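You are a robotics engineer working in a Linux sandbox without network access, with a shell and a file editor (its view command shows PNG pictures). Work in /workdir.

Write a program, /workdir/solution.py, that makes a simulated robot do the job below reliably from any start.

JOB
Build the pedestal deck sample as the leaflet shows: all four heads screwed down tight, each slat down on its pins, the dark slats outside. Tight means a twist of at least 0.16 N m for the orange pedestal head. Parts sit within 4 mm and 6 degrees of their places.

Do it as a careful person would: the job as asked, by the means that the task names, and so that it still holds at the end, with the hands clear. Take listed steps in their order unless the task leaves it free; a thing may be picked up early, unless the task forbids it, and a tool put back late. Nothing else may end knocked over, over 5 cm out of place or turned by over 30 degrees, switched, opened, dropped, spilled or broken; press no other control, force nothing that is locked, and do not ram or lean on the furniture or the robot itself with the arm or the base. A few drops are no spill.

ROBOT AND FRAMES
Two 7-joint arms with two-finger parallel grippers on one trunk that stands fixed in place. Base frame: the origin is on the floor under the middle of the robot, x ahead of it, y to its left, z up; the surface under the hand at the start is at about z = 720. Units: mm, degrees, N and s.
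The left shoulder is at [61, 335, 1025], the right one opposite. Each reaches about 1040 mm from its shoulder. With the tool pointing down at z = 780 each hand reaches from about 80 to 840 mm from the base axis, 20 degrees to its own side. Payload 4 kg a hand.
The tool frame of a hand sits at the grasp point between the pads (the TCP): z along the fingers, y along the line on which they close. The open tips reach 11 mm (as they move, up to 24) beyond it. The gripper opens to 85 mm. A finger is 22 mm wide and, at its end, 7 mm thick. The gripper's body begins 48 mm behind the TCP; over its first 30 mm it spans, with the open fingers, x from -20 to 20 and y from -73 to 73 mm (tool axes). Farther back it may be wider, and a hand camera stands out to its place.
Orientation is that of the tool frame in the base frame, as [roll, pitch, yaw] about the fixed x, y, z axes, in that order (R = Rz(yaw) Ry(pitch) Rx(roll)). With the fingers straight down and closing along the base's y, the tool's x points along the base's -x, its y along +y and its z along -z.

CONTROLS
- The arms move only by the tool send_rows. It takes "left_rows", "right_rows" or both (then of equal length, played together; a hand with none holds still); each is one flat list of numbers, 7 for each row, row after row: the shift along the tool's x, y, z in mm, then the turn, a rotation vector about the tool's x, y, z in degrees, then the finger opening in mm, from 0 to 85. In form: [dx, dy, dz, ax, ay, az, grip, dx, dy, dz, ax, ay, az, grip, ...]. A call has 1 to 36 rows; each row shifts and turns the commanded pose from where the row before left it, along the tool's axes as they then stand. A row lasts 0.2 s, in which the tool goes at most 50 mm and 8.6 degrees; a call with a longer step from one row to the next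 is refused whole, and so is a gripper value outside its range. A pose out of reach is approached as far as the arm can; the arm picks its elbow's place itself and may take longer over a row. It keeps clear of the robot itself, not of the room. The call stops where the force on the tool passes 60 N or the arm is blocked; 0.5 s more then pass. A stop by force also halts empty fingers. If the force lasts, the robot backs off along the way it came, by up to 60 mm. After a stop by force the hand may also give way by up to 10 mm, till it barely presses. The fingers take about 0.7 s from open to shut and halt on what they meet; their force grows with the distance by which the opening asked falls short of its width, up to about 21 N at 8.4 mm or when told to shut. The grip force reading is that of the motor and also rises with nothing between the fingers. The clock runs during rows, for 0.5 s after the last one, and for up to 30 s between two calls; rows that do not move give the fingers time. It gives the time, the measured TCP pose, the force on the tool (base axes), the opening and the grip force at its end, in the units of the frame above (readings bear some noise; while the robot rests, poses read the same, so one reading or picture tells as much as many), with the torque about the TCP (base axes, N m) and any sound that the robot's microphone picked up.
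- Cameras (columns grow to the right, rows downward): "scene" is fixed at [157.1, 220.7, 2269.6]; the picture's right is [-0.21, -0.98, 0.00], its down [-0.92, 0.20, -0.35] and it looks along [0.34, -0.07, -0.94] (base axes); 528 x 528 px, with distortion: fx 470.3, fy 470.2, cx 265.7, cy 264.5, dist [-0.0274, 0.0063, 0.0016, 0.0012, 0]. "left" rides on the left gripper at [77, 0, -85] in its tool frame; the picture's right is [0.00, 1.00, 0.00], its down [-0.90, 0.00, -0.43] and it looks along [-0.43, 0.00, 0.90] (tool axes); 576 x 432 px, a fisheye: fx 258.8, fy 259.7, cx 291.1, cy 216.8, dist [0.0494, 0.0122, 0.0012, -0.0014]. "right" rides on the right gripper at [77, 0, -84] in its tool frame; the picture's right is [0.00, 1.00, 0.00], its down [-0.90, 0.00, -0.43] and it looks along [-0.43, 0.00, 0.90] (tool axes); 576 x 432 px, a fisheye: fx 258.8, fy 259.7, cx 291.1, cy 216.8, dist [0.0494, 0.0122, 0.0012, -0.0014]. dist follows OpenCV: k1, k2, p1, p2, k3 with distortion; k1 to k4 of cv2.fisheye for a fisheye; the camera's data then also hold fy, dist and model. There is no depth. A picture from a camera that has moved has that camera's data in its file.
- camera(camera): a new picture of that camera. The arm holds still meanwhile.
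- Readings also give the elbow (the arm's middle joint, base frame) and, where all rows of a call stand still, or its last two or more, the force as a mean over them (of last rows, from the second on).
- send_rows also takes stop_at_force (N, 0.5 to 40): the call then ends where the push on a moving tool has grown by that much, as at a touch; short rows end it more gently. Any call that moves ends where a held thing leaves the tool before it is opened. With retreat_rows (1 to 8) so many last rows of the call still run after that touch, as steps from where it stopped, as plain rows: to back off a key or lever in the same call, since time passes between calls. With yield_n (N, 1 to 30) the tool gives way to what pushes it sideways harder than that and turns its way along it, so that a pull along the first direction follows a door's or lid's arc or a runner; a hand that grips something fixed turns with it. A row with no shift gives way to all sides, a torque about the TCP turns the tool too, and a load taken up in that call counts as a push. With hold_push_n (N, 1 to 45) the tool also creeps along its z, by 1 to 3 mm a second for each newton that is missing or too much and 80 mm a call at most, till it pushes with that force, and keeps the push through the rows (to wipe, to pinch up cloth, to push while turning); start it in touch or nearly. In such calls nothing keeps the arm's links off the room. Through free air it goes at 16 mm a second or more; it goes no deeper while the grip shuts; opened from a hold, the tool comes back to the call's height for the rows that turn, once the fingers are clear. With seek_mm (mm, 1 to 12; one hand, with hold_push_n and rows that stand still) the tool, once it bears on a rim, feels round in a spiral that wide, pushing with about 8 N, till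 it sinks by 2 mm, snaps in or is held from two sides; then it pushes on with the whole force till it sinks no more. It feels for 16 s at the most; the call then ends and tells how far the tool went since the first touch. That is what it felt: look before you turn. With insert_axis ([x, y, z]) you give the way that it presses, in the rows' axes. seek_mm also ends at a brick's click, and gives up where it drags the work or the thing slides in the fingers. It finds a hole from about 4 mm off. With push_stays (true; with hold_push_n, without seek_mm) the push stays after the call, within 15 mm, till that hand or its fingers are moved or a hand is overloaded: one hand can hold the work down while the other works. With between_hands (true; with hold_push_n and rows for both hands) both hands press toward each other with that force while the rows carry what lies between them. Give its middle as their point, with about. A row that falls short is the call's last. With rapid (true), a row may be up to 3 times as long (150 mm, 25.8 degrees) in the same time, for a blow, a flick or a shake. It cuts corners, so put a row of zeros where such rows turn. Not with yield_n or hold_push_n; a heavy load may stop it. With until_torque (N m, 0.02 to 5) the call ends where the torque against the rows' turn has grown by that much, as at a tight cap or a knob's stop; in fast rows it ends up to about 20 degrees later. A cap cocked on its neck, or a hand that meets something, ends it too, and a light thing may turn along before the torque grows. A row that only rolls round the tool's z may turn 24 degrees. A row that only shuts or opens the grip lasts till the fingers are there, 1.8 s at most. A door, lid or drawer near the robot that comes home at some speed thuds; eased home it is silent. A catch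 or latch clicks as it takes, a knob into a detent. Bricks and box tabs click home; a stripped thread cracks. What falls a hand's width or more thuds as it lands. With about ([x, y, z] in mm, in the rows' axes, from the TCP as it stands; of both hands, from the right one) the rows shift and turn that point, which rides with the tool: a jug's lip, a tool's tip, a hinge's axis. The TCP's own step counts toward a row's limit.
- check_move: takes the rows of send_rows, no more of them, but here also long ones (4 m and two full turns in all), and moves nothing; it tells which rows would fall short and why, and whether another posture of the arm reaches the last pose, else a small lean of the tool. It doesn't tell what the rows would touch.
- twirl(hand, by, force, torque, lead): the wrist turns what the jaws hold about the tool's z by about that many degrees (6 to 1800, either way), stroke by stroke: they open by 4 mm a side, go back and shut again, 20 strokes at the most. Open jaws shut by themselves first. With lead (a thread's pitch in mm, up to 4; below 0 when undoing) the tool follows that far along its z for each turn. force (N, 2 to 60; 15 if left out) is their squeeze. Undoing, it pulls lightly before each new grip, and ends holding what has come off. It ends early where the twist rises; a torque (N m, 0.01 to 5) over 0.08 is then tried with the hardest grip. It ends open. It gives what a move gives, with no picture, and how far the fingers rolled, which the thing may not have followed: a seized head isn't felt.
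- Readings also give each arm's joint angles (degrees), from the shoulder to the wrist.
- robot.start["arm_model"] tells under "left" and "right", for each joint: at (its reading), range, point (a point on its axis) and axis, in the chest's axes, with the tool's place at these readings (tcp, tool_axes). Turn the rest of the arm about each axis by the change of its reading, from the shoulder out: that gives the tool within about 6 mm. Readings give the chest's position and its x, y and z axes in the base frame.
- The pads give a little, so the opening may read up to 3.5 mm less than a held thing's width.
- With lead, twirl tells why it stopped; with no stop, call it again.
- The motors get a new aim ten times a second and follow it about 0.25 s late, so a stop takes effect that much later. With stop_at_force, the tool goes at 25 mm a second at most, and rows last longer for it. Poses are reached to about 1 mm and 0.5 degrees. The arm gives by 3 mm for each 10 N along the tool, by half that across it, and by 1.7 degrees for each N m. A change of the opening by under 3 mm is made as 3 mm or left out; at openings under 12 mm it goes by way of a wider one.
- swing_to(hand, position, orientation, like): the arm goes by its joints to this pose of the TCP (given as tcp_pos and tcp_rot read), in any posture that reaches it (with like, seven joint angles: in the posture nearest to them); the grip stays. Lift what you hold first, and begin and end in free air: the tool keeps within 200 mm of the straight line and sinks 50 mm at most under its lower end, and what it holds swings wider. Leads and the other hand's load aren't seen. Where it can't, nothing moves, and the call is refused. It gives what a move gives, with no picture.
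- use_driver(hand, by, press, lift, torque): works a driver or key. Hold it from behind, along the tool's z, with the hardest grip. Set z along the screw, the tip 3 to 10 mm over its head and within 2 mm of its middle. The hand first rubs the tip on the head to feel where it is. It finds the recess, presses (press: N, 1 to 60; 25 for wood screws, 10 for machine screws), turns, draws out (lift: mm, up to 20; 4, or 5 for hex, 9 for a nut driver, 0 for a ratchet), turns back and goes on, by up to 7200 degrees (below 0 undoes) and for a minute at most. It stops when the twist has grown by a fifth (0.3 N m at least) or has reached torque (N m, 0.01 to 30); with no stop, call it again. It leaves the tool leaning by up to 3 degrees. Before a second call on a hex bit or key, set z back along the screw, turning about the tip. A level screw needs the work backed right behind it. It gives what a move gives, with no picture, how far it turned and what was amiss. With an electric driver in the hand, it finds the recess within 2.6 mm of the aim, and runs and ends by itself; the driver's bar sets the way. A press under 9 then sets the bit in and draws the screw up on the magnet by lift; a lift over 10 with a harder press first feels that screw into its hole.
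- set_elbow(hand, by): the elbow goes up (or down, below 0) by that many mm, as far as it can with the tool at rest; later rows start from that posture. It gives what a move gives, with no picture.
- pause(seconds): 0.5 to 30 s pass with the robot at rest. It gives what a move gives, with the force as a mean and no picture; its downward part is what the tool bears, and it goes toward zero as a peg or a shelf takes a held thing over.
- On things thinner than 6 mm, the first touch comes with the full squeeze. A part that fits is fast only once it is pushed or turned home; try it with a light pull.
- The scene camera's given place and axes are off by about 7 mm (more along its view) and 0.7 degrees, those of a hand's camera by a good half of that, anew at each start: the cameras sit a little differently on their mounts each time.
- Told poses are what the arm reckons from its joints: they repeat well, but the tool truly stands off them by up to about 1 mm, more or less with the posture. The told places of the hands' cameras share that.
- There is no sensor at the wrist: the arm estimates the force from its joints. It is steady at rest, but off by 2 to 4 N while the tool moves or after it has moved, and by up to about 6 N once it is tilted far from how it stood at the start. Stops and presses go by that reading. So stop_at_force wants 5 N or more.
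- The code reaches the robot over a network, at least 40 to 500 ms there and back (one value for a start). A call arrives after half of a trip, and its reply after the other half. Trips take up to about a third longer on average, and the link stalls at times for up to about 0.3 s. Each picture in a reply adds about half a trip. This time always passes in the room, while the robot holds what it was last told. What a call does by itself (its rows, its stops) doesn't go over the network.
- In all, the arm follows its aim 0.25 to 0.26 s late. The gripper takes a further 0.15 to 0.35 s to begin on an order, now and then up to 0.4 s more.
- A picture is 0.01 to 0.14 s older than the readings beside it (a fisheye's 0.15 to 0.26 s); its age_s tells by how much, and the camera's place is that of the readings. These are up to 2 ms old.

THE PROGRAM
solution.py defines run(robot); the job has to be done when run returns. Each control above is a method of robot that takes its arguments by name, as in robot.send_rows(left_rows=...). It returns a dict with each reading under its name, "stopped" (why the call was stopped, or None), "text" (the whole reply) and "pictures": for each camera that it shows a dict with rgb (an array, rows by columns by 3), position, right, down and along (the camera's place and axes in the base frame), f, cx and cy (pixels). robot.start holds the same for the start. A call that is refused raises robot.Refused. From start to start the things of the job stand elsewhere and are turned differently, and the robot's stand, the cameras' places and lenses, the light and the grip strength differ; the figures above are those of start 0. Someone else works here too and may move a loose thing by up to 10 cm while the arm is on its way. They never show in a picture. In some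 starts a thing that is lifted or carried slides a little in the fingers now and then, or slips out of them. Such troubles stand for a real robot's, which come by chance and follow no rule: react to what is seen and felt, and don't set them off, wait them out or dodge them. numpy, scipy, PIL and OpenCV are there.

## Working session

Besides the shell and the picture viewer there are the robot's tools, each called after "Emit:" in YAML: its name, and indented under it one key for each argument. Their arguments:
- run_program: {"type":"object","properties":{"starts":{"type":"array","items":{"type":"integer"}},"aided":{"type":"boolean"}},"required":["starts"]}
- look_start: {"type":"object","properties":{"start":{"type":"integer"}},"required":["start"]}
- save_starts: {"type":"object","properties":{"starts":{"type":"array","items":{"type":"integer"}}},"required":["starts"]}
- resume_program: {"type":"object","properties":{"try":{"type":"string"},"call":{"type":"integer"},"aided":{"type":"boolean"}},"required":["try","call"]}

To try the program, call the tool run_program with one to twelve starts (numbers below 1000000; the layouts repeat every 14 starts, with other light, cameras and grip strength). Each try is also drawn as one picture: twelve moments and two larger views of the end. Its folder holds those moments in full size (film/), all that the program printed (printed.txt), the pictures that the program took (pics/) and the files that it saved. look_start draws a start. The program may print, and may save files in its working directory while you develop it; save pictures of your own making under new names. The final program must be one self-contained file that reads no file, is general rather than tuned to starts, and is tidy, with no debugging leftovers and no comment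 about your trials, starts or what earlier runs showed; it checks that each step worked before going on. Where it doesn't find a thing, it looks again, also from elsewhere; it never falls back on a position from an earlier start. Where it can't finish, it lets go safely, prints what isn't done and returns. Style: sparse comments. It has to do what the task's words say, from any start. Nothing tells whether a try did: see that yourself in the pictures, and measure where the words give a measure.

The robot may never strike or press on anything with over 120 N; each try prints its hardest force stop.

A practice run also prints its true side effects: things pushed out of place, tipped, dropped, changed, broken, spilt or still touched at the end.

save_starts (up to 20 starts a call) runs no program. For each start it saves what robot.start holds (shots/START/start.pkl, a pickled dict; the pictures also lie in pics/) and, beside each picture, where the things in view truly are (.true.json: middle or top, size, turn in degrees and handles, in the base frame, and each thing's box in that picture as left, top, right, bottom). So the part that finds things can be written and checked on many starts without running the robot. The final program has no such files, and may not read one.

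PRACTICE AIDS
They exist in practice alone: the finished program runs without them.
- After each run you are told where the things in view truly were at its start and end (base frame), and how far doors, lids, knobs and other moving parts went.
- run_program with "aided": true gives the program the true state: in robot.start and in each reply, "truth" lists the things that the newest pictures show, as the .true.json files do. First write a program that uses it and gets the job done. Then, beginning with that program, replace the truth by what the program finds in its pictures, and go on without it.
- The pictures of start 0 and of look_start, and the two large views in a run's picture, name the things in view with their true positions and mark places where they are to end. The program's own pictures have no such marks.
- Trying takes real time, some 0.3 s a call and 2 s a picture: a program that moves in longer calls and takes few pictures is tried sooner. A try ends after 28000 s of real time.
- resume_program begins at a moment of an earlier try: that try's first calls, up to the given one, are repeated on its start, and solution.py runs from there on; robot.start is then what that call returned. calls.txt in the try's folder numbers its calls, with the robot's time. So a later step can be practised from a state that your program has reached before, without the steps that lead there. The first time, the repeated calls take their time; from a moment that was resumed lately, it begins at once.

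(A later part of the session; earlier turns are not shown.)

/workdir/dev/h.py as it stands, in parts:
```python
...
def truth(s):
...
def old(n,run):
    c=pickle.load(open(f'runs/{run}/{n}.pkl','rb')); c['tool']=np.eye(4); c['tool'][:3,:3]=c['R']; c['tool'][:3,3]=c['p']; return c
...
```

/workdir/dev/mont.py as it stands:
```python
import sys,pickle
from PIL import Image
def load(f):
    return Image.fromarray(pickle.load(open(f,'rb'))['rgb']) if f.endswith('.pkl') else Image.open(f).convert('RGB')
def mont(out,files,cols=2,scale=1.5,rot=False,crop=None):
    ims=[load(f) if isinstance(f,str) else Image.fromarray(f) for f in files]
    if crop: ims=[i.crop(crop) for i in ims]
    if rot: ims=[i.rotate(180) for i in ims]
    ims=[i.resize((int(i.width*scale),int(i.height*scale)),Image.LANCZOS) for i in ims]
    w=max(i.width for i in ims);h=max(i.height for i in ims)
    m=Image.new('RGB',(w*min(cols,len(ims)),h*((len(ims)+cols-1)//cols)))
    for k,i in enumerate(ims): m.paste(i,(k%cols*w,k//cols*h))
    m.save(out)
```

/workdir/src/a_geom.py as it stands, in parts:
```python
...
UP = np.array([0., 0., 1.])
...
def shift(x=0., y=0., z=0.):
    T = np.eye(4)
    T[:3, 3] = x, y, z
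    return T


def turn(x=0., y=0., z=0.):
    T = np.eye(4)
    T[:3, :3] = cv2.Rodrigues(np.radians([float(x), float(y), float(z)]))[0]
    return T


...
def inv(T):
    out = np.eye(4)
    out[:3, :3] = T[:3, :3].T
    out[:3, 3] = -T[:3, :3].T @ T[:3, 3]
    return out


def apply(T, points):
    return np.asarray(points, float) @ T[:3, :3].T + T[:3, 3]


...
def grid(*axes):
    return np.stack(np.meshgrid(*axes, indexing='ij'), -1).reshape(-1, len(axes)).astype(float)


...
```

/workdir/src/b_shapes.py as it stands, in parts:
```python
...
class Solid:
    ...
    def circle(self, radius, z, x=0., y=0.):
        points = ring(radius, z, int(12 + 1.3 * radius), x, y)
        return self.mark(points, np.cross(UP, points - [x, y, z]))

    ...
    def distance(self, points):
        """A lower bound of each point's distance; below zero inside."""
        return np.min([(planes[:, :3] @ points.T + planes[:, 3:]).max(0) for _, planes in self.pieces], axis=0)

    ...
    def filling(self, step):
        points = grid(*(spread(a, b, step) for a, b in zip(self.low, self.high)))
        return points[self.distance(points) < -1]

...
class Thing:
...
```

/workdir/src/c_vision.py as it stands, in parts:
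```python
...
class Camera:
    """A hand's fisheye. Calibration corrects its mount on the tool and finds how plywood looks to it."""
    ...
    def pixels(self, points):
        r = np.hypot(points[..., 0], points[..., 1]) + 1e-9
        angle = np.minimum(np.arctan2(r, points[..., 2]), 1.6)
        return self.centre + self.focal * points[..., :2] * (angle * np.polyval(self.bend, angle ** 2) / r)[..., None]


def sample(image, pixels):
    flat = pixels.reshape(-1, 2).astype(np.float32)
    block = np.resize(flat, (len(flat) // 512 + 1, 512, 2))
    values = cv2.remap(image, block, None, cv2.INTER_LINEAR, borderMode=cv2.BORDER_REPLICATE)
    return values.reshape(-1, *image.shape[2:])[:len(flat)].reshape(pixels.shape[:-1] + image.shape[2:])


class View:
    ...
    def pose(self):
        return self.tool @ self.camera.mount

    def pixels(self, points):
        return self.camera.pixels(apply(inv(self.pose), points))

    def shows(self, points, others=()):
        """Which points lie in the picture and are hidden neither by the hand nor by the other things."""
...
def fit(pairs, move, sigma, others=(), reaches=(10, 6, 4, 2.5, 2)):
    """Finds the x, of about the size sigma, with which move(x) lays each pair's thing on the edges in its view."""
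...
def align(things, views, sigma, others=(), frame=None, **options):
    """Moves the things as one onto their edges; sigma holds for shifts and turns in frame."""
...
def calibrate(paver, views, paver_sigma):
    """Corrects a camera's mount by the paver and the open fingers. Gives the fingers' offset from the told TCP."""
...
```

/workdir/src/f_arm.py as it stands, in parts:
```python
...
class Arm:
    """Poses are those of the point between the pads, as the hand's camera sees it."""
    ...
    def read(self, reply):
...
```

Emit:
run_program:
  starts: [15,17,19,20,23,24,25,26]
  aided: true

```text
start 15: the program ran to its end; ended at 42 s after 26 calls; force stops 0; side effects: none; picture: runs/009_start15/film.png
truly, at the start (base frame, mm): black joist pad middle [728.0, -315.0, 735.0], turned 145.0 degrees; black joist pad middle [770.0, -396.0, 732.0], turned 159.0 degrees; black joist pad middle [831.0, -278.0, 735.0], turned -157.0 degrees; black joist pad middle [590.0, -384.0, 735.0], turned 66.0 degrees; aluminum joist middle [739.0, -18.0, 750.0], turned -92.0 degrees; ivory rim board middle [718.0, 688.0, 754.0], turned 0.0 degrees; aluminum joist middle [723.0, -70.0, 750.0], turned -90.0 degrees; ivory rim board middle [718.0, 733.0, 754.0], turned 0.0 degrees; walnut deck slat middle [676.0, 386.0, 741.0], turned 0.0 degrees; sand deck slat middle [723.0, 458.0, 741.0], turned 0.0 degrees; sand deck slat middle [723.0, 618.0, 741.0], turned 0.0 degrees; walnut deck slat middle [723.0, 538.0, 741.0], turned 0.0 degrees; orange pedestal head middle [549.0, 8.0, 754.0], turned -51.0 degrees; orange pedestal head middle [583.0, -177.0, 757.0], turned 158.0 degrees; orange pedestal head middle [552.0, 100.0, 755.0], turned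 175.0 degrees; orange pedestal head middle [678.0, -208.0, 757.0], turned 5.0 degrees
truly, at the end (base frame, mm): black joist pad middle [728.0, -315.0, 735.0], turned 145.0 degrees; black joist pad middle [831.0, -278.0, 735.0], turned -157.0 degrees; black joist pad middle [590.0, -384.0, 735.0], turned 66.0 degrees; aluminum joist middle [739.0, -18.0, 750.0], turned -92.0 degrees; ivory rim board middle [718.0, 688.0, 754.0], turned 0.0 degrees; aluminum joist middle [723.0, -70.0, 750.0], turned -90.0 degrees; ivory rim board middle [718.0, 733.0, 754.0], turned 0.0 degrees; walnut deck slat middle [676.0, 386.0, 741.0], turned 0.0 degrees; sand deck slat middle [723.0, 458.0, 741.0], turned 0.0 degrees; sand deck slat middle [723.0, 618.0, 741.0], turned 0.0 degrees; walnut deck slat middle [723.0, 538.0, 741.0], turned 0.0 degrees; orange pedestal head middle [549.0, 8.0, 754.0], turned -51.0 degrees; orange pedestal head middle [583.0, -177.0, 757.0], turned 158.0 degrees; orange pedestal head middle [552.0, 100.0, 755.0], turned 175.0 degrees; orange pedestal head middle [678.0, -208.0, 757.0], turned 5.0 degrees; vice screw bar middle [408.0, -580.0, 926.0], turned to -0.0 degrees (shut 0.0, open 200.0)
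truly, parts that move: vice screw bar turns from 0 (shut) to 200 (open) degrees: -0 at the start, -0 to -0 on the way, -0 at the end
END clock 42.3 cpu 1

start 17: the program ran to its end; ended at 41 s after 26 calls; force stops 0; side effects: none; picture: runs/009_start17/film.png
truly, at the start (base frame, mm): black joist pad middle [738.0, -323.0, 735.0], turned -162.0 degrees; black joist pad middle [641.0, -379.0, 735.0], turned 25.0 degrees; black joist pad middle [805.0, -160.0, 735.0], turned 149.0 degrees; black joist pad middle [816.0, -274.0, 735.0], turned -9.0 degrees; aluminum joist middle [637.0, -6.0, 750.0], turned 98.0 degrees; ivory rim board middle [668.0, 688.0, 754.0], turned 0.0 degrees; aluminum joist middle [673.0, -70.0, 750.0], turned -90.0 degrees; ivory rim board middle [668.0, 733.0, 754.0], turned 0.0 degrees; walnut deck slat middle [673.0, 378.0, 741.0], turned 0.0 degrees; sand deck slat middle [673.0, 458.0, 741.0], turned 0.0 degrees; sand deck slat middle [673.0, 618.0, 741.0], turned 0.0 degrees; walnut deck slat middle [673.0, 538.0, 741.0], turned 0.0 degrees; orange pedestal head middle [575.0, -133.0, 757.0], turned -113.0 degrees; orange pedestal head middle [589.0, -235.0, 757.0], turned -127.0 degrees; orange pedestal head middle [550.0, -355.0, 757.0], turned -60.0 degrees; orange pedestal head middle [685.0, -239.0, 757.0], turned 129.0 degrees
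truly, at the end (base frame, mm): black joist pad middle [738.0, -323.0, 735.0], turned -162.0 degrees; black joist pad middle [641.0, -379.0, 735.0], turned 25.0 degrees; black joist pad middle [805.0, -160.0, 735.0], turned 149.0 degrees; black joist pad middle [816.0, -274.0, 735.0], turned -9.0 degrees; aluminum joist middle [637.0, -6.0, 750.0], turned 98.0 degrees; ivory rim board middle [668.0, 688.0, 754.0], turned 0.0 degrees; aluminum joist middle [673.0, -70.0, 750.0], turned -90.0 degrees; ivory rim board middle [668.0, 733.0, 754.0], turned 0.0 degrees; walnut deck slat middle [673.0, 378.0, 741.0], turned 0.0 degrees; sand deck slat middle [673.0, 458.0, 741.0], turned 0.0 degrees; sand deck slat middle [673.0, 618.0, 741.0], turned 0.0 degrees; walnut deck slat middle [673.0, 538.0, 741.0], turned 0.0 degrees; orange pedestal head middle [575.0, -133.0, 757.0], turned -113.0 degrees; orange pedestal head middle [589.0, -235.0, 757.0], turned -127.0 degrees; orange pedestal head middle [550.0, -355.0, 757.0], turned -60.0 degrees; orange pedestal head middle [685.0, -239.0, 757.0], turned 129.0 degrees
END clock 40.8 cpu 2

start 19: the program ran to its end; ended at 43 s after 26 calls; force stops 0; side effects: none; picture: runs/009_start19/film.png
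truly, at the start (base frame, mm): black joist pad middle [529.0, -293.0, 735.0], turned 171.0 degrees; black joist pad middle [646.0, -370.0, 735.0], turned -177.0 degrees; black joist pad middle [551.0, -185.0, 735.0], turned -158.0 degrees; black joist pad middle [736.0, -247.0, 735.0], turned -91.0 degrees; aluminum joist middle [724.0, -2.0, 750.0], turned 89.0 degrees; ivory rim board middle [668.0, 688.0, 754.0], turned 0.0 degrees; aluminum joist middle [673.0, -70.0, 750.0], turned -90.0 degrees; ivory rim board middle [668.0, 733.0, 754.0], turned 0.0 degrees; walnut deck slat middle [622.0, 373.0, 741.0], turned -172.0 degrees; sand deck slat middle [673.0, 458.0, 741.0], turned 0.0 degrees; sand deck slat middle [673.0, 618.0, 741.0], turned 0.0 degrees; walnut deck slat middle [673.0, 538.0, 741.0], turned 0.0 degrees; orange pedestal head middle [841.0, -250.0, 753.0], turned 13.0 degrees; orange pedestal head middle [692.0, -151.0, 757.0], turned -162.0 degrees; orange pedestal head middle [747.0, -366.0, 757.0], turned 109.0 degrees; orange pedestal head middle [668.0, -242.0, 757.0], turned 180.0 degrees
truly, at the end (base frame, mm): black joist pad middle [529.0, -293.0, 735.0], turned 171.0 degrees; black joist pad middle [646.0, -370.0, 735.0], turned -177.0 degrees; black joist pad middle [551.0, -185.0, 735.0], turned -158.0 degrees; black joist pad middle [736.0, -247.0, 735.0], turned -91.0 degrees; aluminum joist middle [724.0, -2.0, 750.0], turned 89.0 degrees; ivory rim board middle [668.0, 688.0, 754.0], turned 0.0 degrees; aluminum joist middle [673.0, -70.0, 750.0], turned -90.0 degrees; ivory rim board middle [668.0, 733.0, 754.0], turned 0.0 degrees; walnut deck slat middle [622.0, 373.0, 741.0], turned -172.0 degrees; sand deck slat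 middle [673.0, 458.0, 741.0], turned 0.0 degrees; sand deck slat middle [673.0, 618.0, 741.0], turned 0.0 degrees; walnut deck slat middle [673.0, 538.0, 741.0], turned 0.0 degrees; orange pedestal head middle [841.0, -250.0, 753.0], turned 13.0 degrees; orange pedestal head middle [692.0, -151.0, 757.0], turned -162.0 degrees; orange pedestal head middle [747.0, -366.0, 757.0], turned 109.0 degrees; orange pedestal head middle [668.0, -242.0, 757.0], turned 180.0 degrees
END clock 43.1 cpu 1

start 20: the program ran to its end; ended at 46 s after 26 calls; force stops 0; side effects: none; picture: runs/009_start20/film.png
truly, at the start (base frame, mm): black joist pad middle [577.0, -365.0, 735.0], turned -99.0 degrees; black joist pad middle [686.0, -396.0, 732.0], turned 16.0 degrees; black joist pad middle [825.0, -153.0, 734.0], turned 117.0 degrees; black joist pad middle [675.0, -226.0, 735.0], turned 180.0 degrees; aluminum joist middle [673.0, -2.0, 750.0], turned -90.0 degrees; ivory rim board middle [668.0, 688.0, 754.0], turned 0.0 degrees; aluminum joist middle [673.0, -70.0, 750.0], turned -90.0 degrees; ivory rim board middle [668.0, 733.0, 754.0], turned 0.0 degrees; walnut deck slat middle [673.0, 378.0, 741.0], turned 0.0 degrees; sand deck slat middle [673.0, 458.0, 741.0], turned 0.0 degrees; sand deck slat middle [673.0, 618.0, 741.0], turned 0.0 degrees; walnut deck slat middle [673.0, 538.0, 741.0], turned 0.0 degrees; orange pedestal head middle [516.0, -142.0, 757.0], turned -50.0 degrees; orange pedestal head middle [771.0, -350.0, 757.0], turned -48.0 degrees; orange pedestal head middle [559.0, -233.0, 757.0], turned 142.0 degrees; orange pedestal head middle [679.0, -152.0, 757.0], turned -106.0 degrees
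truly, at the end (base frame, mm): black joist pad middle [577.0, -365.0, 735.0], turned -99.0 degrees; black joist pad middle [686.0, -396.0, 732.0], turned 16.0 degrees; black joist pad middle [825.0, -153.0, 734.0], turned 117.0 degrees; black joist pad middle [675.0, -226.0, 735.0], turned 180.0 degrees; aluminum joist middle [673.0, -2.0, 750.0], turned -90.0 degrees; ivory rim board middle [668.0, 688.0, 754.0], turned 0.0 degrees; aluminum joist middle [673.0, -70.0, 750.0], turned -90.0 degrees; ivory rim board middle [668.0, 733.0, 754.0], turned 0.0 degrees; walnut deck slat middle [673.0, 378.0, 741.0], turned 0.0 degrees; sand deck slat middle [673.0, 458.0, 741.0], turned 0.0 degrees; sand deck slat middle [673.0, 618.0, 741.0], turned 0.0 degrees; walnut deck slat middle [673.0, 538.0, 741.0], turned 0.0 degrees; orange pedestal head middle [516.0, -142.0, 757.0], turned -50.0 degrees; orange pedestal head middle [771.0, -350.0, 757.0], turned -48.0 degrees; orange pedestal head middle [559.0, -233.0, 757.0], turned 142.0 degrees; orange pedestal head middle [679.0, -152.0, 757.0], turned -106.0 degrees
END clock 45.5 cpu 1

start 23: the program ran to its end; ended at 40 s after 26 calls; force stops 0; side effects: none; picture: runs/009_start23/film.png
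truly, at the start (base frame, mm): black joist pad middle [520.0, -321.0, 735.0], turned 143.0 degrees; black joist pad middle [645.0, -391.0, 734.0], turned -168.0 degrees; black joist pad middle [804.0, -159.0, 735.0], turned 82.0 degrees; black joist pad middle [652.0, -321.0, 735.0], turned -175.0 degrees; aluminum joist middle [817.0, 9.0, 750.0], turned -91.0 degrees; ivory rim board middle [668.0, 688.0, 754.0], turned 0.0 degrees; aluminum joist middle [673.0, -70.0, 750.0], turned -90.0 degrees; ivory rim board middle [668.0, 733.0, 754.0], turned 0.0 degrees; walnut deck slat middle [673.0, 378.0, 741.0], turned 0.0 degrees; sand deck slat middle [673.0, 458.0, 741.0], turned 0.0 degrees; sand deck slat middle [673.0, 618.0, 741.0], turned 0.0 degrees; walnut deck slat middle [673.0, 538.0, 741.0], turned 0.0 degrees; orange pedestal head middle [583.0, -142.0, 757.0], turned 41.0 degrees; orange pedestal head middle [573.0, -242.0, 757.0], turned 180.0 degrees; orange pedestal head middle [767.0, -329.0, 757.0], turned 10.0 degrees; orange pedestal head middle [713.0, -186.0, 757.0], turned -115.0 degrees
truly, at the end (base frame, mm): black joist pad middle [520.0, -321.0, 735.0], turned 143.0 degrees; black joist pad middle [645.0, -391.0, 734.0], turned -168.0 degrees; black joist pad middle [804.0, -159.0, 735.0], turned 82.0 degrees; black joist pad middle [652.0, -321.0, 735.0], turned -175.0 degrees; aluminum joist middle [817.0, 9.0, 750.0], turned -91.0 degrees; ivory rim board middle [668.0, 688.0, 754.0], turned 0.0 degrees; aluminum joist middle [673.0, -70.0, 750.0], turned -90.0 degrees; ivory rim board middle [668.0, 733.0, 754.0], turned 0.0 degrees; walnut deck slat middle [673.0, 378.0, 741.0], turned 0.0 degrees; sand deck slat middle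 [673.0, 458.0, 741.0], turned 0.0 degrees; sand deck slat middle [673.0, 618.0, 741.0], turned 0.0 degrees; walnut deck slat middle [673.0, 538.0, 741.0], turned 0.0 degrees; orange pedestal head middle [583.0, -142.0, 757.0], turned 41.0 degrees; orange pedestal head middle [573.0, -242.0, 757.0], turned 180.0 degrees; orange pedestal head middle [767.0, -329.0, 757.0], turned 10.0 degrees; orange pedestal head middle [713.0, -186.0, 757.0], turned -115.0 degrees
END clock 40.0 cpu 1

start 24: the program ran to its end; ended at 45 s after 26 calls; force stops 0; side effects: none; picture: runs/009_start24/film.png
truly, at the start (base frame, mm): black joist pad middle [539.0, -266.0, 735.0], turned 177.0 degrees; black joist pad middle [690.0, -366.0, 735.0], turned -61.0 degrees; black joist pad middle [780.0, -332.0, 735.0], turned 111.0 degrees; black joist pad middle [825.0, -227.0, 735.0], turned -112.0 degrees; aluminum joist middle [673.0, -2.0, 750.0], turned -90.0 degrees; ivory rim board middle [668.0, 688.0, 754.0], turned 0.0 degrees; aluminum joist middle [673.0, -70.0, 750.0], turned -90.0 degrees; ivory rim board middle [668.0, 733.0, 754.0], turned 0.0 degrees; walnut deck slat middle [673.0, 378.0, 741.0], turned 0.0 degrees; sand deck slat middle [624.0, 471.0, 741.0], turned -2.0 degrees; sand deck slat middle [673.0, 618.0, 741.0], turned 0.0 degrees; walnut deck slat middle [673.0, 538.0, 741.0], turned 0.0 degrees; orange pedestal head middle [517.0, -182.0, 757.0], turned 69.0 degrees; orange pedestal head middle [694.0, -144.0, 757.0], turned 15.0 degrees; orange pedestal head middle [785.0, -127.0, 757.0], turned -93.0 degrees; orange pedestal head middle [579.0, -363.0, 757.0], turned 155.0 degrees
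truly, at the end (base frame, mm): black joist pad middle [539.0, -266.0, 735.0], turned 177.0 degrees; black joist pad middle [690.0, -366.0, 735.0], turned -61.0 degrees; black joist pad middle [780.0, -332.0, 735.0], turned 111.0 degrees; black joist pad middle [825.0, -227.0, 735.0], turned -112.0 degrees; aluminum joist middle [673.0, -2.0, 750.0], turned -90.0 degrees; ivory rim board middle [668.0, 688.0, 754.0], turned 0.0 degrees; aluminum joist middle [673.0, -70.0, 750.0], turned -90.0 degrees; ivory rim board middle [668.0, 733.0, 754.0], turned 0.0 degrees; walnut deck slat middle [673.0, 378.0, 741.0], turned 0.0 degrees; sand deck slat middle [624.0, 471.0, 741.0], turned -2.0 degrees; sand deck slat middle [673.0, 618.0, 741.0], turned 0.0 degrees; walnut deck slat middle [673.0, 538.0, 741.0], turned 0.0 degrees; orange pedestal head middle [517.0, -182.0, 757.0], turned 69.0 degrees; orange pedestal head middle [694.0, -144.0, 757.0], turned 15.0 degrees; orange pedestal head middle [785.0, -127.0, 757.0], turned -93.0 degrees; orange pedestal head middle [579.0, -363.0, 757.0], turned 155.0 degrees
END clock 44.9 cpu 1

start 25: the program ran to its end; ended at 43 s after 26 calls; force stops 0; side effects: none; picture: runs/009_start25/film.png
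truly, at the start (base frame, mm): black joist pad middle [526.0, -381.0, 735.0], turned 179.0 degrees; black joist pad middle [681.0, -395.0, 732.0], turned -119.0 degrees; black joist pad middle [763.0, -152.0, 735.0], turned -90.0 degrees; black joist pad middle [809.0, -223.0, 735.0], turned 65.0 degrees; aluminum joist middle [673.0, -2.0, 750.0], turned -90.0 degrees; ivory rim board middle [668.0, 688.0, 754.0], turned 0.0 degrees; aluminum joist middle [673.0, -70.0, 750.0], turned -90.0 degrees; ivory rim board middle [668.0, 733.0, 754.0], turned 0.0 degrees; walnut deck slat middle [673.0, 378.0, 741.0], turned 0.0 degrees; sand deck slat middle [673.0, 458.0, 741.0], turned 0.0 degrees; sand deck slat middle [673.0, 618.0, 741.0], turned 0.0 degrees; walnut deck slat middle [639.0, 539.0, 741.0], turned -178.0 degrees; orange pedestal head middle [532.0, -137.0, 757.0], turned -47.0 degrees; orange pedestal head middle [786.0, -349.0, 757.0], turned 149.0 degrees; orange pedestal head middle [657.0, -169.0, 757.0], turned -90.0 degrees; orange pedestal head middle [647.0, -278.0, 757.0], turned 11.0 degrees
truly, at the end (base frame, mm): black joist pad middle [526.0, -381.0, 735.0], turned 179.0 degrees; black joist pad middle [681.0, -395.0, 732.0], turned -119.0 degrees; black joist pad middle [763.0, -152.0, 735.0], turned -90.0 degrees; black joist pad middle [809.0, -223.0, 735.0], turned 65.0 degrees; aluminum joist middle [673.0, -2.0, 750.0], turned -90.0 degrees; ivory rim board middle [668.0, 688.0, 754.0], turned 0.0 degrees; aluminum joist middle [673.0, -70.0, 750.0], turned -90.0 degrees; ivory rim board middle [668.0, 733.0, 754.0], turned 0.0 degrees; walnut deck slat middle [673.0, 378.0, 741.0], turned 0.0 degrees; sand deck slat middle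 [673.0, 458.0, 741.0], turned 0.0 degrees; sand deck slat middle [673.0, 618.0, 741.0], turned 0.0 degrees; walnut deck slat middle [639.0, 539.0, 741.0], turned -178.0 degrees; orange pedestal head middle [532.0, -137.0, 757.0], turned -47.0 degrees; orange pedestal head middle [786.0, -349.0, 757.0], turned 149.0 degrees; orange pedestal head middle [657.0, -169.0, 757.0], turned -90.0 degrees; orange pedestal head middle [647.0, -278.0, 757.0], turned 11.0 degrees
END clock 43.1 cpu 1

start 26: the program ran to its end; ended at 44 s after 26 calls; force stops 0; side effects: none; picture: runs/009_start26/film.png
truly, at the start (base frame, mm): black joist pad middle [554.0, -331.0, 735.0], turned -19.0 degrees; black joist pad middle [699.0, -373.0, 735.0], turned -75.0 degrees; black joist pad middle [789.0, -336.0, 735.0], turned 128.0 degrees; black joist pad middle [830.0, -187.0, 732.0], turned -165.0 degrees; aluminum joist middle [833.0, -12.0, 749.0], turned -92.0 degrees; ivory rim board middle [668.0, 688.0, 754.0], turned 0.0 degrees; aluminum joist middle [673.0, -70.0, 750.0], turned -90.0 degrees; ivory rim board middle [668.0, 733.0, 754.0], turned 0.0 degrees; walnut deck slat middle [673.0, 378.0, 741.0], turned 0.0 degrees; sand deck slat middle [673.0, 458.0, 741.0], turned 0.0 degrees; sand deck slat middle [673.0, 618.0, 741.0], turned 0.0 degrees; walnut deck slat middle [673.0, 538.0, 741.0], turned 0.0 degrees; orange pedestal head middle [573.0, -152.0, 757.0], turned 180.0 degrees; orange pedestal head middle [556.0, -242.0, 757.0], turned 24.0 degrees; orange pedestal head middle [716.0, -140.0, 757.0], turned -179.0 degrees; orange pedestal head middle [668.0, -242.0, 757.0], turned 180.0 degrees
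truly, at the end (base frame, mm): black joist pad middle [554.0, -331.0, 735.0], turned -19.0 degrees; black joist pad middle [699.0, -373.0, 735.0], turned -75.0 degrees; black joist pad middle [789.0, -336.0, 735.0], turned 128.0 degrees; black joist pad middle [830.0, -187.0, 732.0], turned -165.0 degrees; aluminum joist middle [833.0, -12.0, 749.0], turned -92.0 degrees; ivory rim board middle [668.0, 688.0, 754.0], turned 0.0 degrees; aluminum joist middle [673.0, -70.0, 750.0], turned -90.0 degrees; ivory rim board middle [668.0, 733.0, 754.0], turned 0.0 degrees; walnut deck slat middle [673.0, 378.0, 741.0], turned 0.0 degrees; sand deck slat middle [673.0, 458.0, 741.0], turned 0.0 degrees; sand deck slat middle [673.0, 618.0, 741.0], turned 0.0 degrees; walnut deck slat middle [673.0, 538.0, 741.0], turned 0.0 degrees; orange pedestal head middle [573.0, -152.0, 757.0], turned 180.0 degrees; orange pedestal head middle [556.0, -242.0, 757.0], turned 24.0 degrees; orange pedestal head middle [716.0, -140.0, 757.0], turned -179.0 degrees; orange pedestal head middle [668.0, -242.0, 757.0], turned 180.0 degrees
END clock 44.0 cpu 1
```

```bash
cd /workdir && cat runs/009_start15/dbg.txt && cat >> dev/h.py <<'E'
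def records(run):
    f=open(glob.glob(f'runs/{run}/rec.pkl')[-1],'rb'); out=[]
    while True:
        try: out.append(pickle.load(f))
        except Exception: return out
def survey_views(s):
    if s<14:
        P=[[old(side+str(i),'006_start%d'%s) for i in range(6)] for side in 'LR']; cams=[Camera(p[0],p[0]['tool']) for p in P]
    else:
        rec=records('009_start%d'%s)
        class R: start=rec[0][2]
        cams=[Arm(R,n).camera for n in ('left','right')]; P=[[o['pictures'][n] for c,k,o in rec if c=='camera' and k['camera']==n] for n in ('left','right')]
    L,Rv=[[View(p,c,85) for p in ps] for ps,c in zip(P,cams)]
    paver=Thing('paver',shift(688+50*(s%14==1),183,731))
    fl=calibrate(paver,L[:4],(9,9,9,.01,.01,2)); fr=calibrate(paver,Rv[4:],(.1,.1,.1,.01,.01,.02))
    return paver,L,Rv,fl,fr
ALL=(0,1,4,12,13,15,17,19,20,23,24,25,26)
E
cat > dev/col3.py <<'E'
exec(open('dev/h.py').read())
import collections
acc=collections.defaultdict(list); rng=np.random.default_rng(0)
for s in ALL:
    paver,L,Rv,fl,fr=survey_views(s); T=truth(s); dx=50*(s%14==1)
    board=Thing('board',shift(667+dx,182,720)); align([board],L+Rv,(4,4,.5,.01,.01,.3),T+[paver])
    print(s,paver.pose[:3,3],fl[:2,3],fr[:2,3],'board',(inv(paver.pose)@board.pose)[:3,3],end=' ')
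    for t in T:
        if t.tilt<3: align([t],L+Rv,(1,1,1,.01,.01,.3),T+[paver],reaches=(3,2))
    for V in (L,Rv):
        loc=collections.defaultdict(list)
        for v in V:
            def add(k,P,others):
                ok=np.linalg.norm((P-v.pose[:3,3])[:,:2],axis=1)<330
                for d in ((0,0,0),(4,0,0),(-4,0,0),(0,4,0),(0,-4,0)): ok&=v.shows(P+d-2*UP*.9,others)
                if ok.any(): loc[k].append(sample(v.tints,v.pixels(P[ok])))
            add('board',grid(np.arange(520,815,12)+dx,np.arange(-378,660,7),[731]),T+[paver])
            P=grid(np.r_[497:510:4,830:930:12]+dx,np.arange(-420,330,15),[720]); add('table',P,T+[paver,board])
            P=apply(paver.pose,grid(np.arange(-100,101,10),np.arange(-20,21,10),[12.5])); add('paver',P,T+[paver])
            for t in T:
                if t.tilt>3: continue
                h={'head':31,'joist':28}.get(t.kind,t.solid.high[2]); P=t.solid.filling(3.); P=P[t.solid.distance(P)<-2.5]; P=P[rng.choice(len(P),80)]; P[:,2]=np.where(rng.random(80)<(1 if t.kind=='joist' else .5),h-.5,1)
                if t.kind=='joist': P=P[(abs(P[:,0])<100)&(np.abs((P[:,0]+13)%26-13)>8)]
                add(t.kind,apply(t.pose,P),[o for o in T+[paver] if o is not t])
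        ref=np.median(np.vstack(loc['board']),0); print(ref,np.median(np.vstack(loc['paver']),0)-ref,end=' ')
        for k in loc: acc[k].append(np.vstack(loc[k])-ref)
    print()
pickle.dump({k:np.vstack(v) for k,v in acc.items()},open('dev/colacc.pkl','wb'))
E
python3 dev/col3.py; cat > dev/col4.py <<'E'
import pickle,numpy as np,cv2
A=pickle.load(open('dev/colacc.pkl','rb')); rng=np.random.default_rng(0)
C=dict(board=(0,200,220),table=(0,0,200),paver=(150,150,150),pad=(0,0,0),joist=(255,100,0),rim=(0,200,0),sand=(200,0,200),walnut=(30,70,120),head=(0,130,255))
im=np.full((700,1500,3),255,np.uint8)
for k,a in A.items():
    for f in a[rng.choice(len(a),2500)]:
        cv2.circle(im,(int((f[0]+.35)*600),int((1.1-f[1])*420)),1,C[k],-1); cv2.circle(im,(750+int((f[0]+.35)*600),int((1-f[2])*200)),1,C[k],-1)
for i,k in enumerate(C): cv2.putText(im,k,(10,20+20*i),0,.6,C[k],2)
cv2.imwrite('pics/a.png',im)
E
python3 dev/col4.py
```

```text
#1 t3   l 9 to [749.8 197.3 905.2] err [-0.2  0.7 -0.2] 0.2 gap 85.1 F [0.9, 0.6, -0.8] j [-25  29  87 130]
#3 t6   l 13 to [717.8 208.1 883. ] err [-0.2 -0.1  0.5] 0.3 gap 85.1 F [1.2, 1.3, -0.9] j [-8 29 92 49]
#5 t10   l 14 to [714.4 172.5 884.5] err [ 0.3 -0.4 -0.3] 0.2 gap 85.1 F [1.1, 0.8, -1.0] j [  5  55  65 -39]
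#7 t13   l 15 to [747.1 159.1 884.5] err [-0.3  0.3 -0.3] 0.3 gap 85.1 F [0.4, -0.3, -1.2] j [  11   50   68 -108]
#9 t16   l 8 to [722.6 457.1 944.5] err [ 0.7 -0.1  0.2] 0.3 gap 85.1 F [0.4, 1.4, -0.9] j [ 16  29  93 -78]
#11 t19   l 10 to [686.6 654.5 922.3] err [-0.3  0.8 -0.4] 0.3 gap 85.1 F [2.1, 1.3, -1.4] j [ 6 28 86  2]
#13 t22   l 12 to [ 309.8  370.1 1024.8] err [ 0.6 -1.8  0.5] 0.4 gap 85.1 F [1.8, 1.4, 0.9] j [ -4 116  70   9]
#14 t25   r 9 to [ 738.6 -258.1  944.8] err [-0.1  0.6  0.4] 0.0 gap 85.1 F [-1.2, 0.1, 1.6] j [-30  26  94 144]
#16 t28   r 11 to [ 732.9 -292.   934.5] err [ 0.6 -0.6 -0.6] 0.2 gap 85.1 F [-1.3, 0.1, 0.8] j [-19  31  91  67]
#18 t30   r 11 to [ 747.3 -247.   933.5] err [-0.4  0.4 -0.6] 0.1 gap 85.1 F [-1.3, -1.0, 0.6] j [ -8  27  90 -12]
#20 t33   r 11 to [ 697.3 -253.1  934.5] err [ 0.3 -0.4  0.2] 0.1 gap 85.1 F [-0.2, 0.1, 2.4] j [  4  46  83 -90]
#22 t36   r 7 to [698.  -10.8 914.3] err [-1.   0.4 -1. ] 0.3 gap 85.1 F [-0.6, -1.3, -0.2] j [   4   29   85 -101]
#24 t38   r 11 to [660.7  51.2 901.9] err [-0.5  0.2  0.7] 0.1 gap 85.1 F [0.1, 0.1, 1.5] j [ -7  31  82 -28]
#26 t42   r 14 to [ 309.8 -369.9 1024.8] err [ 0.5 -0.4  0. ] 0.4 gap 85.1 F [0.3, -0.2, 0.6] j [  1 116  70  10]
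0 [687.88 182.15 730.88] [-0.28 -0.99] [-0.72  0.62] board [-20.16  -1.02  -9.08] [0.2  0.39 5.08] [-0.11 -0.24 -0.21] [0.21 0.4  5.07] [-0.1  -0.22 -0.57] 
1 [738.8  183.79 731.97] [-0.64  0.54] [0.39 0.01] board [-20.95  -2.99  -9.17] [0.3  0.47 4.9 ] [-0.11 -0.25 -0.21] [0.23 0.41 5.11] [-0.1  -0.24 -0.5 ] 
4 [689.6  183.05 731.9 ] [-0.97 -0.66] [0.69 0.52] board [-20.44  -1.06  -9.01] [0.23 0.42 4.92] [-0.12 -0.26 -0.18] [0.21 0.42 5.16] [-0.1  -0.22 -0.54] 
12 [686.84 181.44 732.09] [0.51 0.17] [-1.26  1.5 ] board [-20.19  -0.28  -9.37] [0.18 0.37 5.06] [-0.11 -0.24 -0.29] [0.23 0.42 4.88] [-0.1  -0.22 -0.56] 
13 [687.71 181.95 730.39] [ 0.62 -0.79] [-0.15  0.56] board [-20.16  -1.44  -8.59] [0.26 0.45 4.71] [-0.13 -0.27 -0.14] [0.24 0.43 4.83] [-0.09 -0.23 -0.6 ] 
15 [738.32 184.   730.73] [-0.65  1.02] [-0.53 -0.57] board [-19.86  -4.47  -8.46] [0.2  0.42 4.97] [-0.12 -0.25 -0.16] [0.24 0.43 5.01] [-0.09 -0.22 -0.56] 
17 [689.21 182.72 730.43] [-1.14  0.43] [-0.32  0.45] board [-19.72  -3.65  -8.54] [0.19 0.39 5.03] [-0.11 -0.24 -0.2 ] [0.21 0.42 5.07] [-0.09 -0.21 -0.55] 
19 [687.   182.73 731.08] [ 0.34 -0.16] [-1.35 -0.07] board [-19.81  -2.32  -8.81] [0.22 0.39 4.89] [-0.12 -0.25 -0.1 ] [0.21 0.38 4.88] [-0.1  -0.22 -0.55] 
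20 [688.39 183.65 731.51] [-0.52  1.28] [-0.32  0.57] board [-20.01  -4.53  -8.97] [0.21 0.42 5.  ] [-0.11 -0.25 -0.2 ] [0.21 0.42 5.  ] [-0.09 -0.21 -0.62] 
23 [688.52 182.27 731.48] [-0.28 -0.26] [-1.04  0.6 ] board [-19.69  -2.34  -9.09] [0.24 0.45 4.92] [-0.11 -0.25 -0.24] [0.22 0.43 4.9 ] [-0.09 -0.21 -0.62] 
24 [689.33 183.29 730.97] [-1.16  0.58] [-0.74  0.52] board [-19.86  -3.06  -8.69] [0.24 0.43 4.96] [-0.11 -0.25 -0.19] [0.26 0.44 5.  ] [-0.09 -0.22 -0.65] 
25 [688.77 183.8  731.24] [-0.68  0.6 ] [-0.19  0.04] board [-20.15  -2.89  -9.2 ] [0.23 0.42 4.84] [-0.11 -0.25 -0.14] [0.19 0.43 5.01] [-0.1  -0.22 -0.57] 
26 [689.25 182.88 730.4 ] [-1.18 -0.1 ] [1.04 0.56] board [-20.15  -1.23  -8.78] [0.24 0.47 4.81] [-0.11 -0.25 -0.29] [0.25 0.43 5.02] [-0.09 -0.21 -0.52] 
```

View /workdir/pics/a.png

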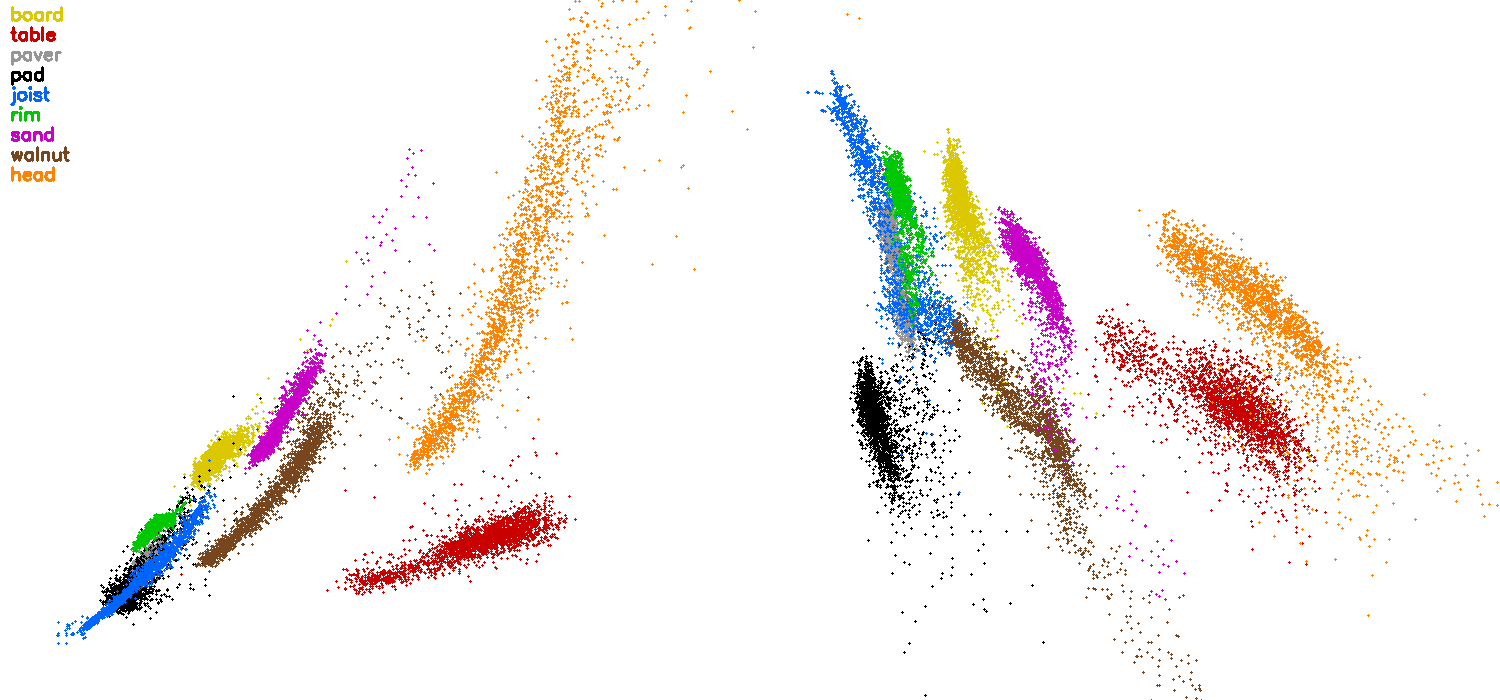

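```bash
cd /workdir && cat > dev/col4.py <<'E'
exec(open('dev/h.py').read())
A=pickle.load(open('dev/colacc.pkl','rb')); S=np.array([.025,.04,.22])
for k,a in A.items():
    z=a/S; u=np.linalg.svd(z-z.mean(0),full_matrices=False)[2][0]; u*=-np.sign(u[2]); o=a[np.argsort(z@u)]; n=len(o)
    K=np.array([np.median(o[int(n*p):int(n*q)+1],0) for p,q in ((.005,.04),(.4,.6),(.88,.93),(.985,.998))])
    line=np.vstack([np.linspace(p,q,12) for p,q in zip(K,K[1:])]); d=np.linalg.norm((a[::5,None]-line)/S,axis=2).min(1)
    print(k,[tuple(x.round(2).tolist()) for x in K],np.percentile(d,[50,90,98]))
for s in (15,17,20):
    paver,L,Rv,fl,fr=survey_views(s); T=truth(s); b=Thing('board',paver.pose@shift(-20,-2,-11)); p0=b.pose
    def move(x): b.pose=p0@shift(x[0],x[1])@turn(z=x[2])@np.diag([1+x[3]/306,1+x[4]/1132,1,1])
    print(fit([(b,v) for v in L+Rv],move,[5,5,1,5,9],T+[paver]))
E
python3 dev/col4.py
```

```text
board [(-0.019999999552965164, -0.03999999910593033, 0.1899999976158142), (-0.0, 0.0, 0.009999999776482582), (0.029999999329447746, 0.03999999910593033, -0.27000001072883606), (0.09000000357627869, 0.10000000149011612, -0.8600000143051147)] [0.4  0.98 1.76]
table [(0.25999999046325684, -0.2800000011920929, -0.7099999785423279), (0.46000000834465027, -0.1899999976158142, -1.0299999713897705), (0.5299999713897705, -0.15000000596046448, -1.190000057220459), (0.5799999833106995, -0.12999999523162842, -1.3600000143051147)] [0.61 1.21 2.04]
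paver [(-0.12999999523162842, -0.27000001072883606, -0.07999999821186066), (-0.10999999940395355, -0.25, -0.23999999463558197), (-0.09000000357627869, -0.20999999344348907, -0.6000000238418579), (-0.07999999821186066, -0.20000000298023224, -0.7300000190734863)] [0.3  0.54 0.71]
pad [(-0.1599999964237213, -0.3400000035762787, -0.9399999976158142), (-0.14000000059604645, -0.3100000023841858, -1.1100000143051147), (-0.07999999821186066, -0.20999999344348907, -1.2400000095367432), (-0.0, -0.07999999821186066, -1.659999966621399)] [0.55 1.53 3.11]
joist [(-0.20999999344348907, -0.4000000059604645, 0.5299999713897705), (-0.11999999731779099, -0.2800000011920929, -0.14000000059604645), (-0.029999999329447746, -0.15000000596046448, -0.5899999737739563), (-0.009999999776482582, -0.10000000149011612, -0.6399999856948853)] [0.53 1.42 1.92]
walnut [(-0.0, -0.23000000417232513, -0.6600000262260437), (0.11999999731779099, -0.05000000074505806, -1.0800000429153442), (0.1899999976158142, 0.10999999940395355, -1.5199999809265137), (0.36000001430511475, 0.3499999940395355, -2.3499999046325684)] [0.58 1.16 2.55]
sand [(0.07999999821186066, 0.009999999776482582, -0.14000000059604645), (0.11999999731779099, 0.10999999940395355, -0.33000001311302185), (0.1599999964237213, 0.20999999344348907, -0.6299999952316284), (0.33000001311302185, 0.5799999833106995, -1.8300000429153442)] [0.36 0.85 2.14]
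head [(0.3499999940395355, 0.019999999552965164, -0.23999999463558197), (0.5, 0.4000000059604645, -0.5400000214576721), (0.6200000047683716, 0.8999999761581421, -0.9200000166893005), (0.8199999928474426, 1.340000033378601, -1.3200000524520874)] [0.97 2.7  4.41]
rim [(-0.11999999731779099, -0.20000000298023224, 0.1899999976158142), (-0.10000000149011612, -0.1599999964237213, 0.029999999329447746), (-0.07999999821186066, -0.15000000596046448, -0.3199999928474426), (-0.07000000029802322, -0.12999999523162842, -0.44999998807907104)] [0.29 0.7  0.94]
[-0.02 -1.97  0.19  3.23  3.17]
[0.07 1.27 0.05 3.77 9.08]
[-0.15 -1.63  0.04  3.06  2.61]
```

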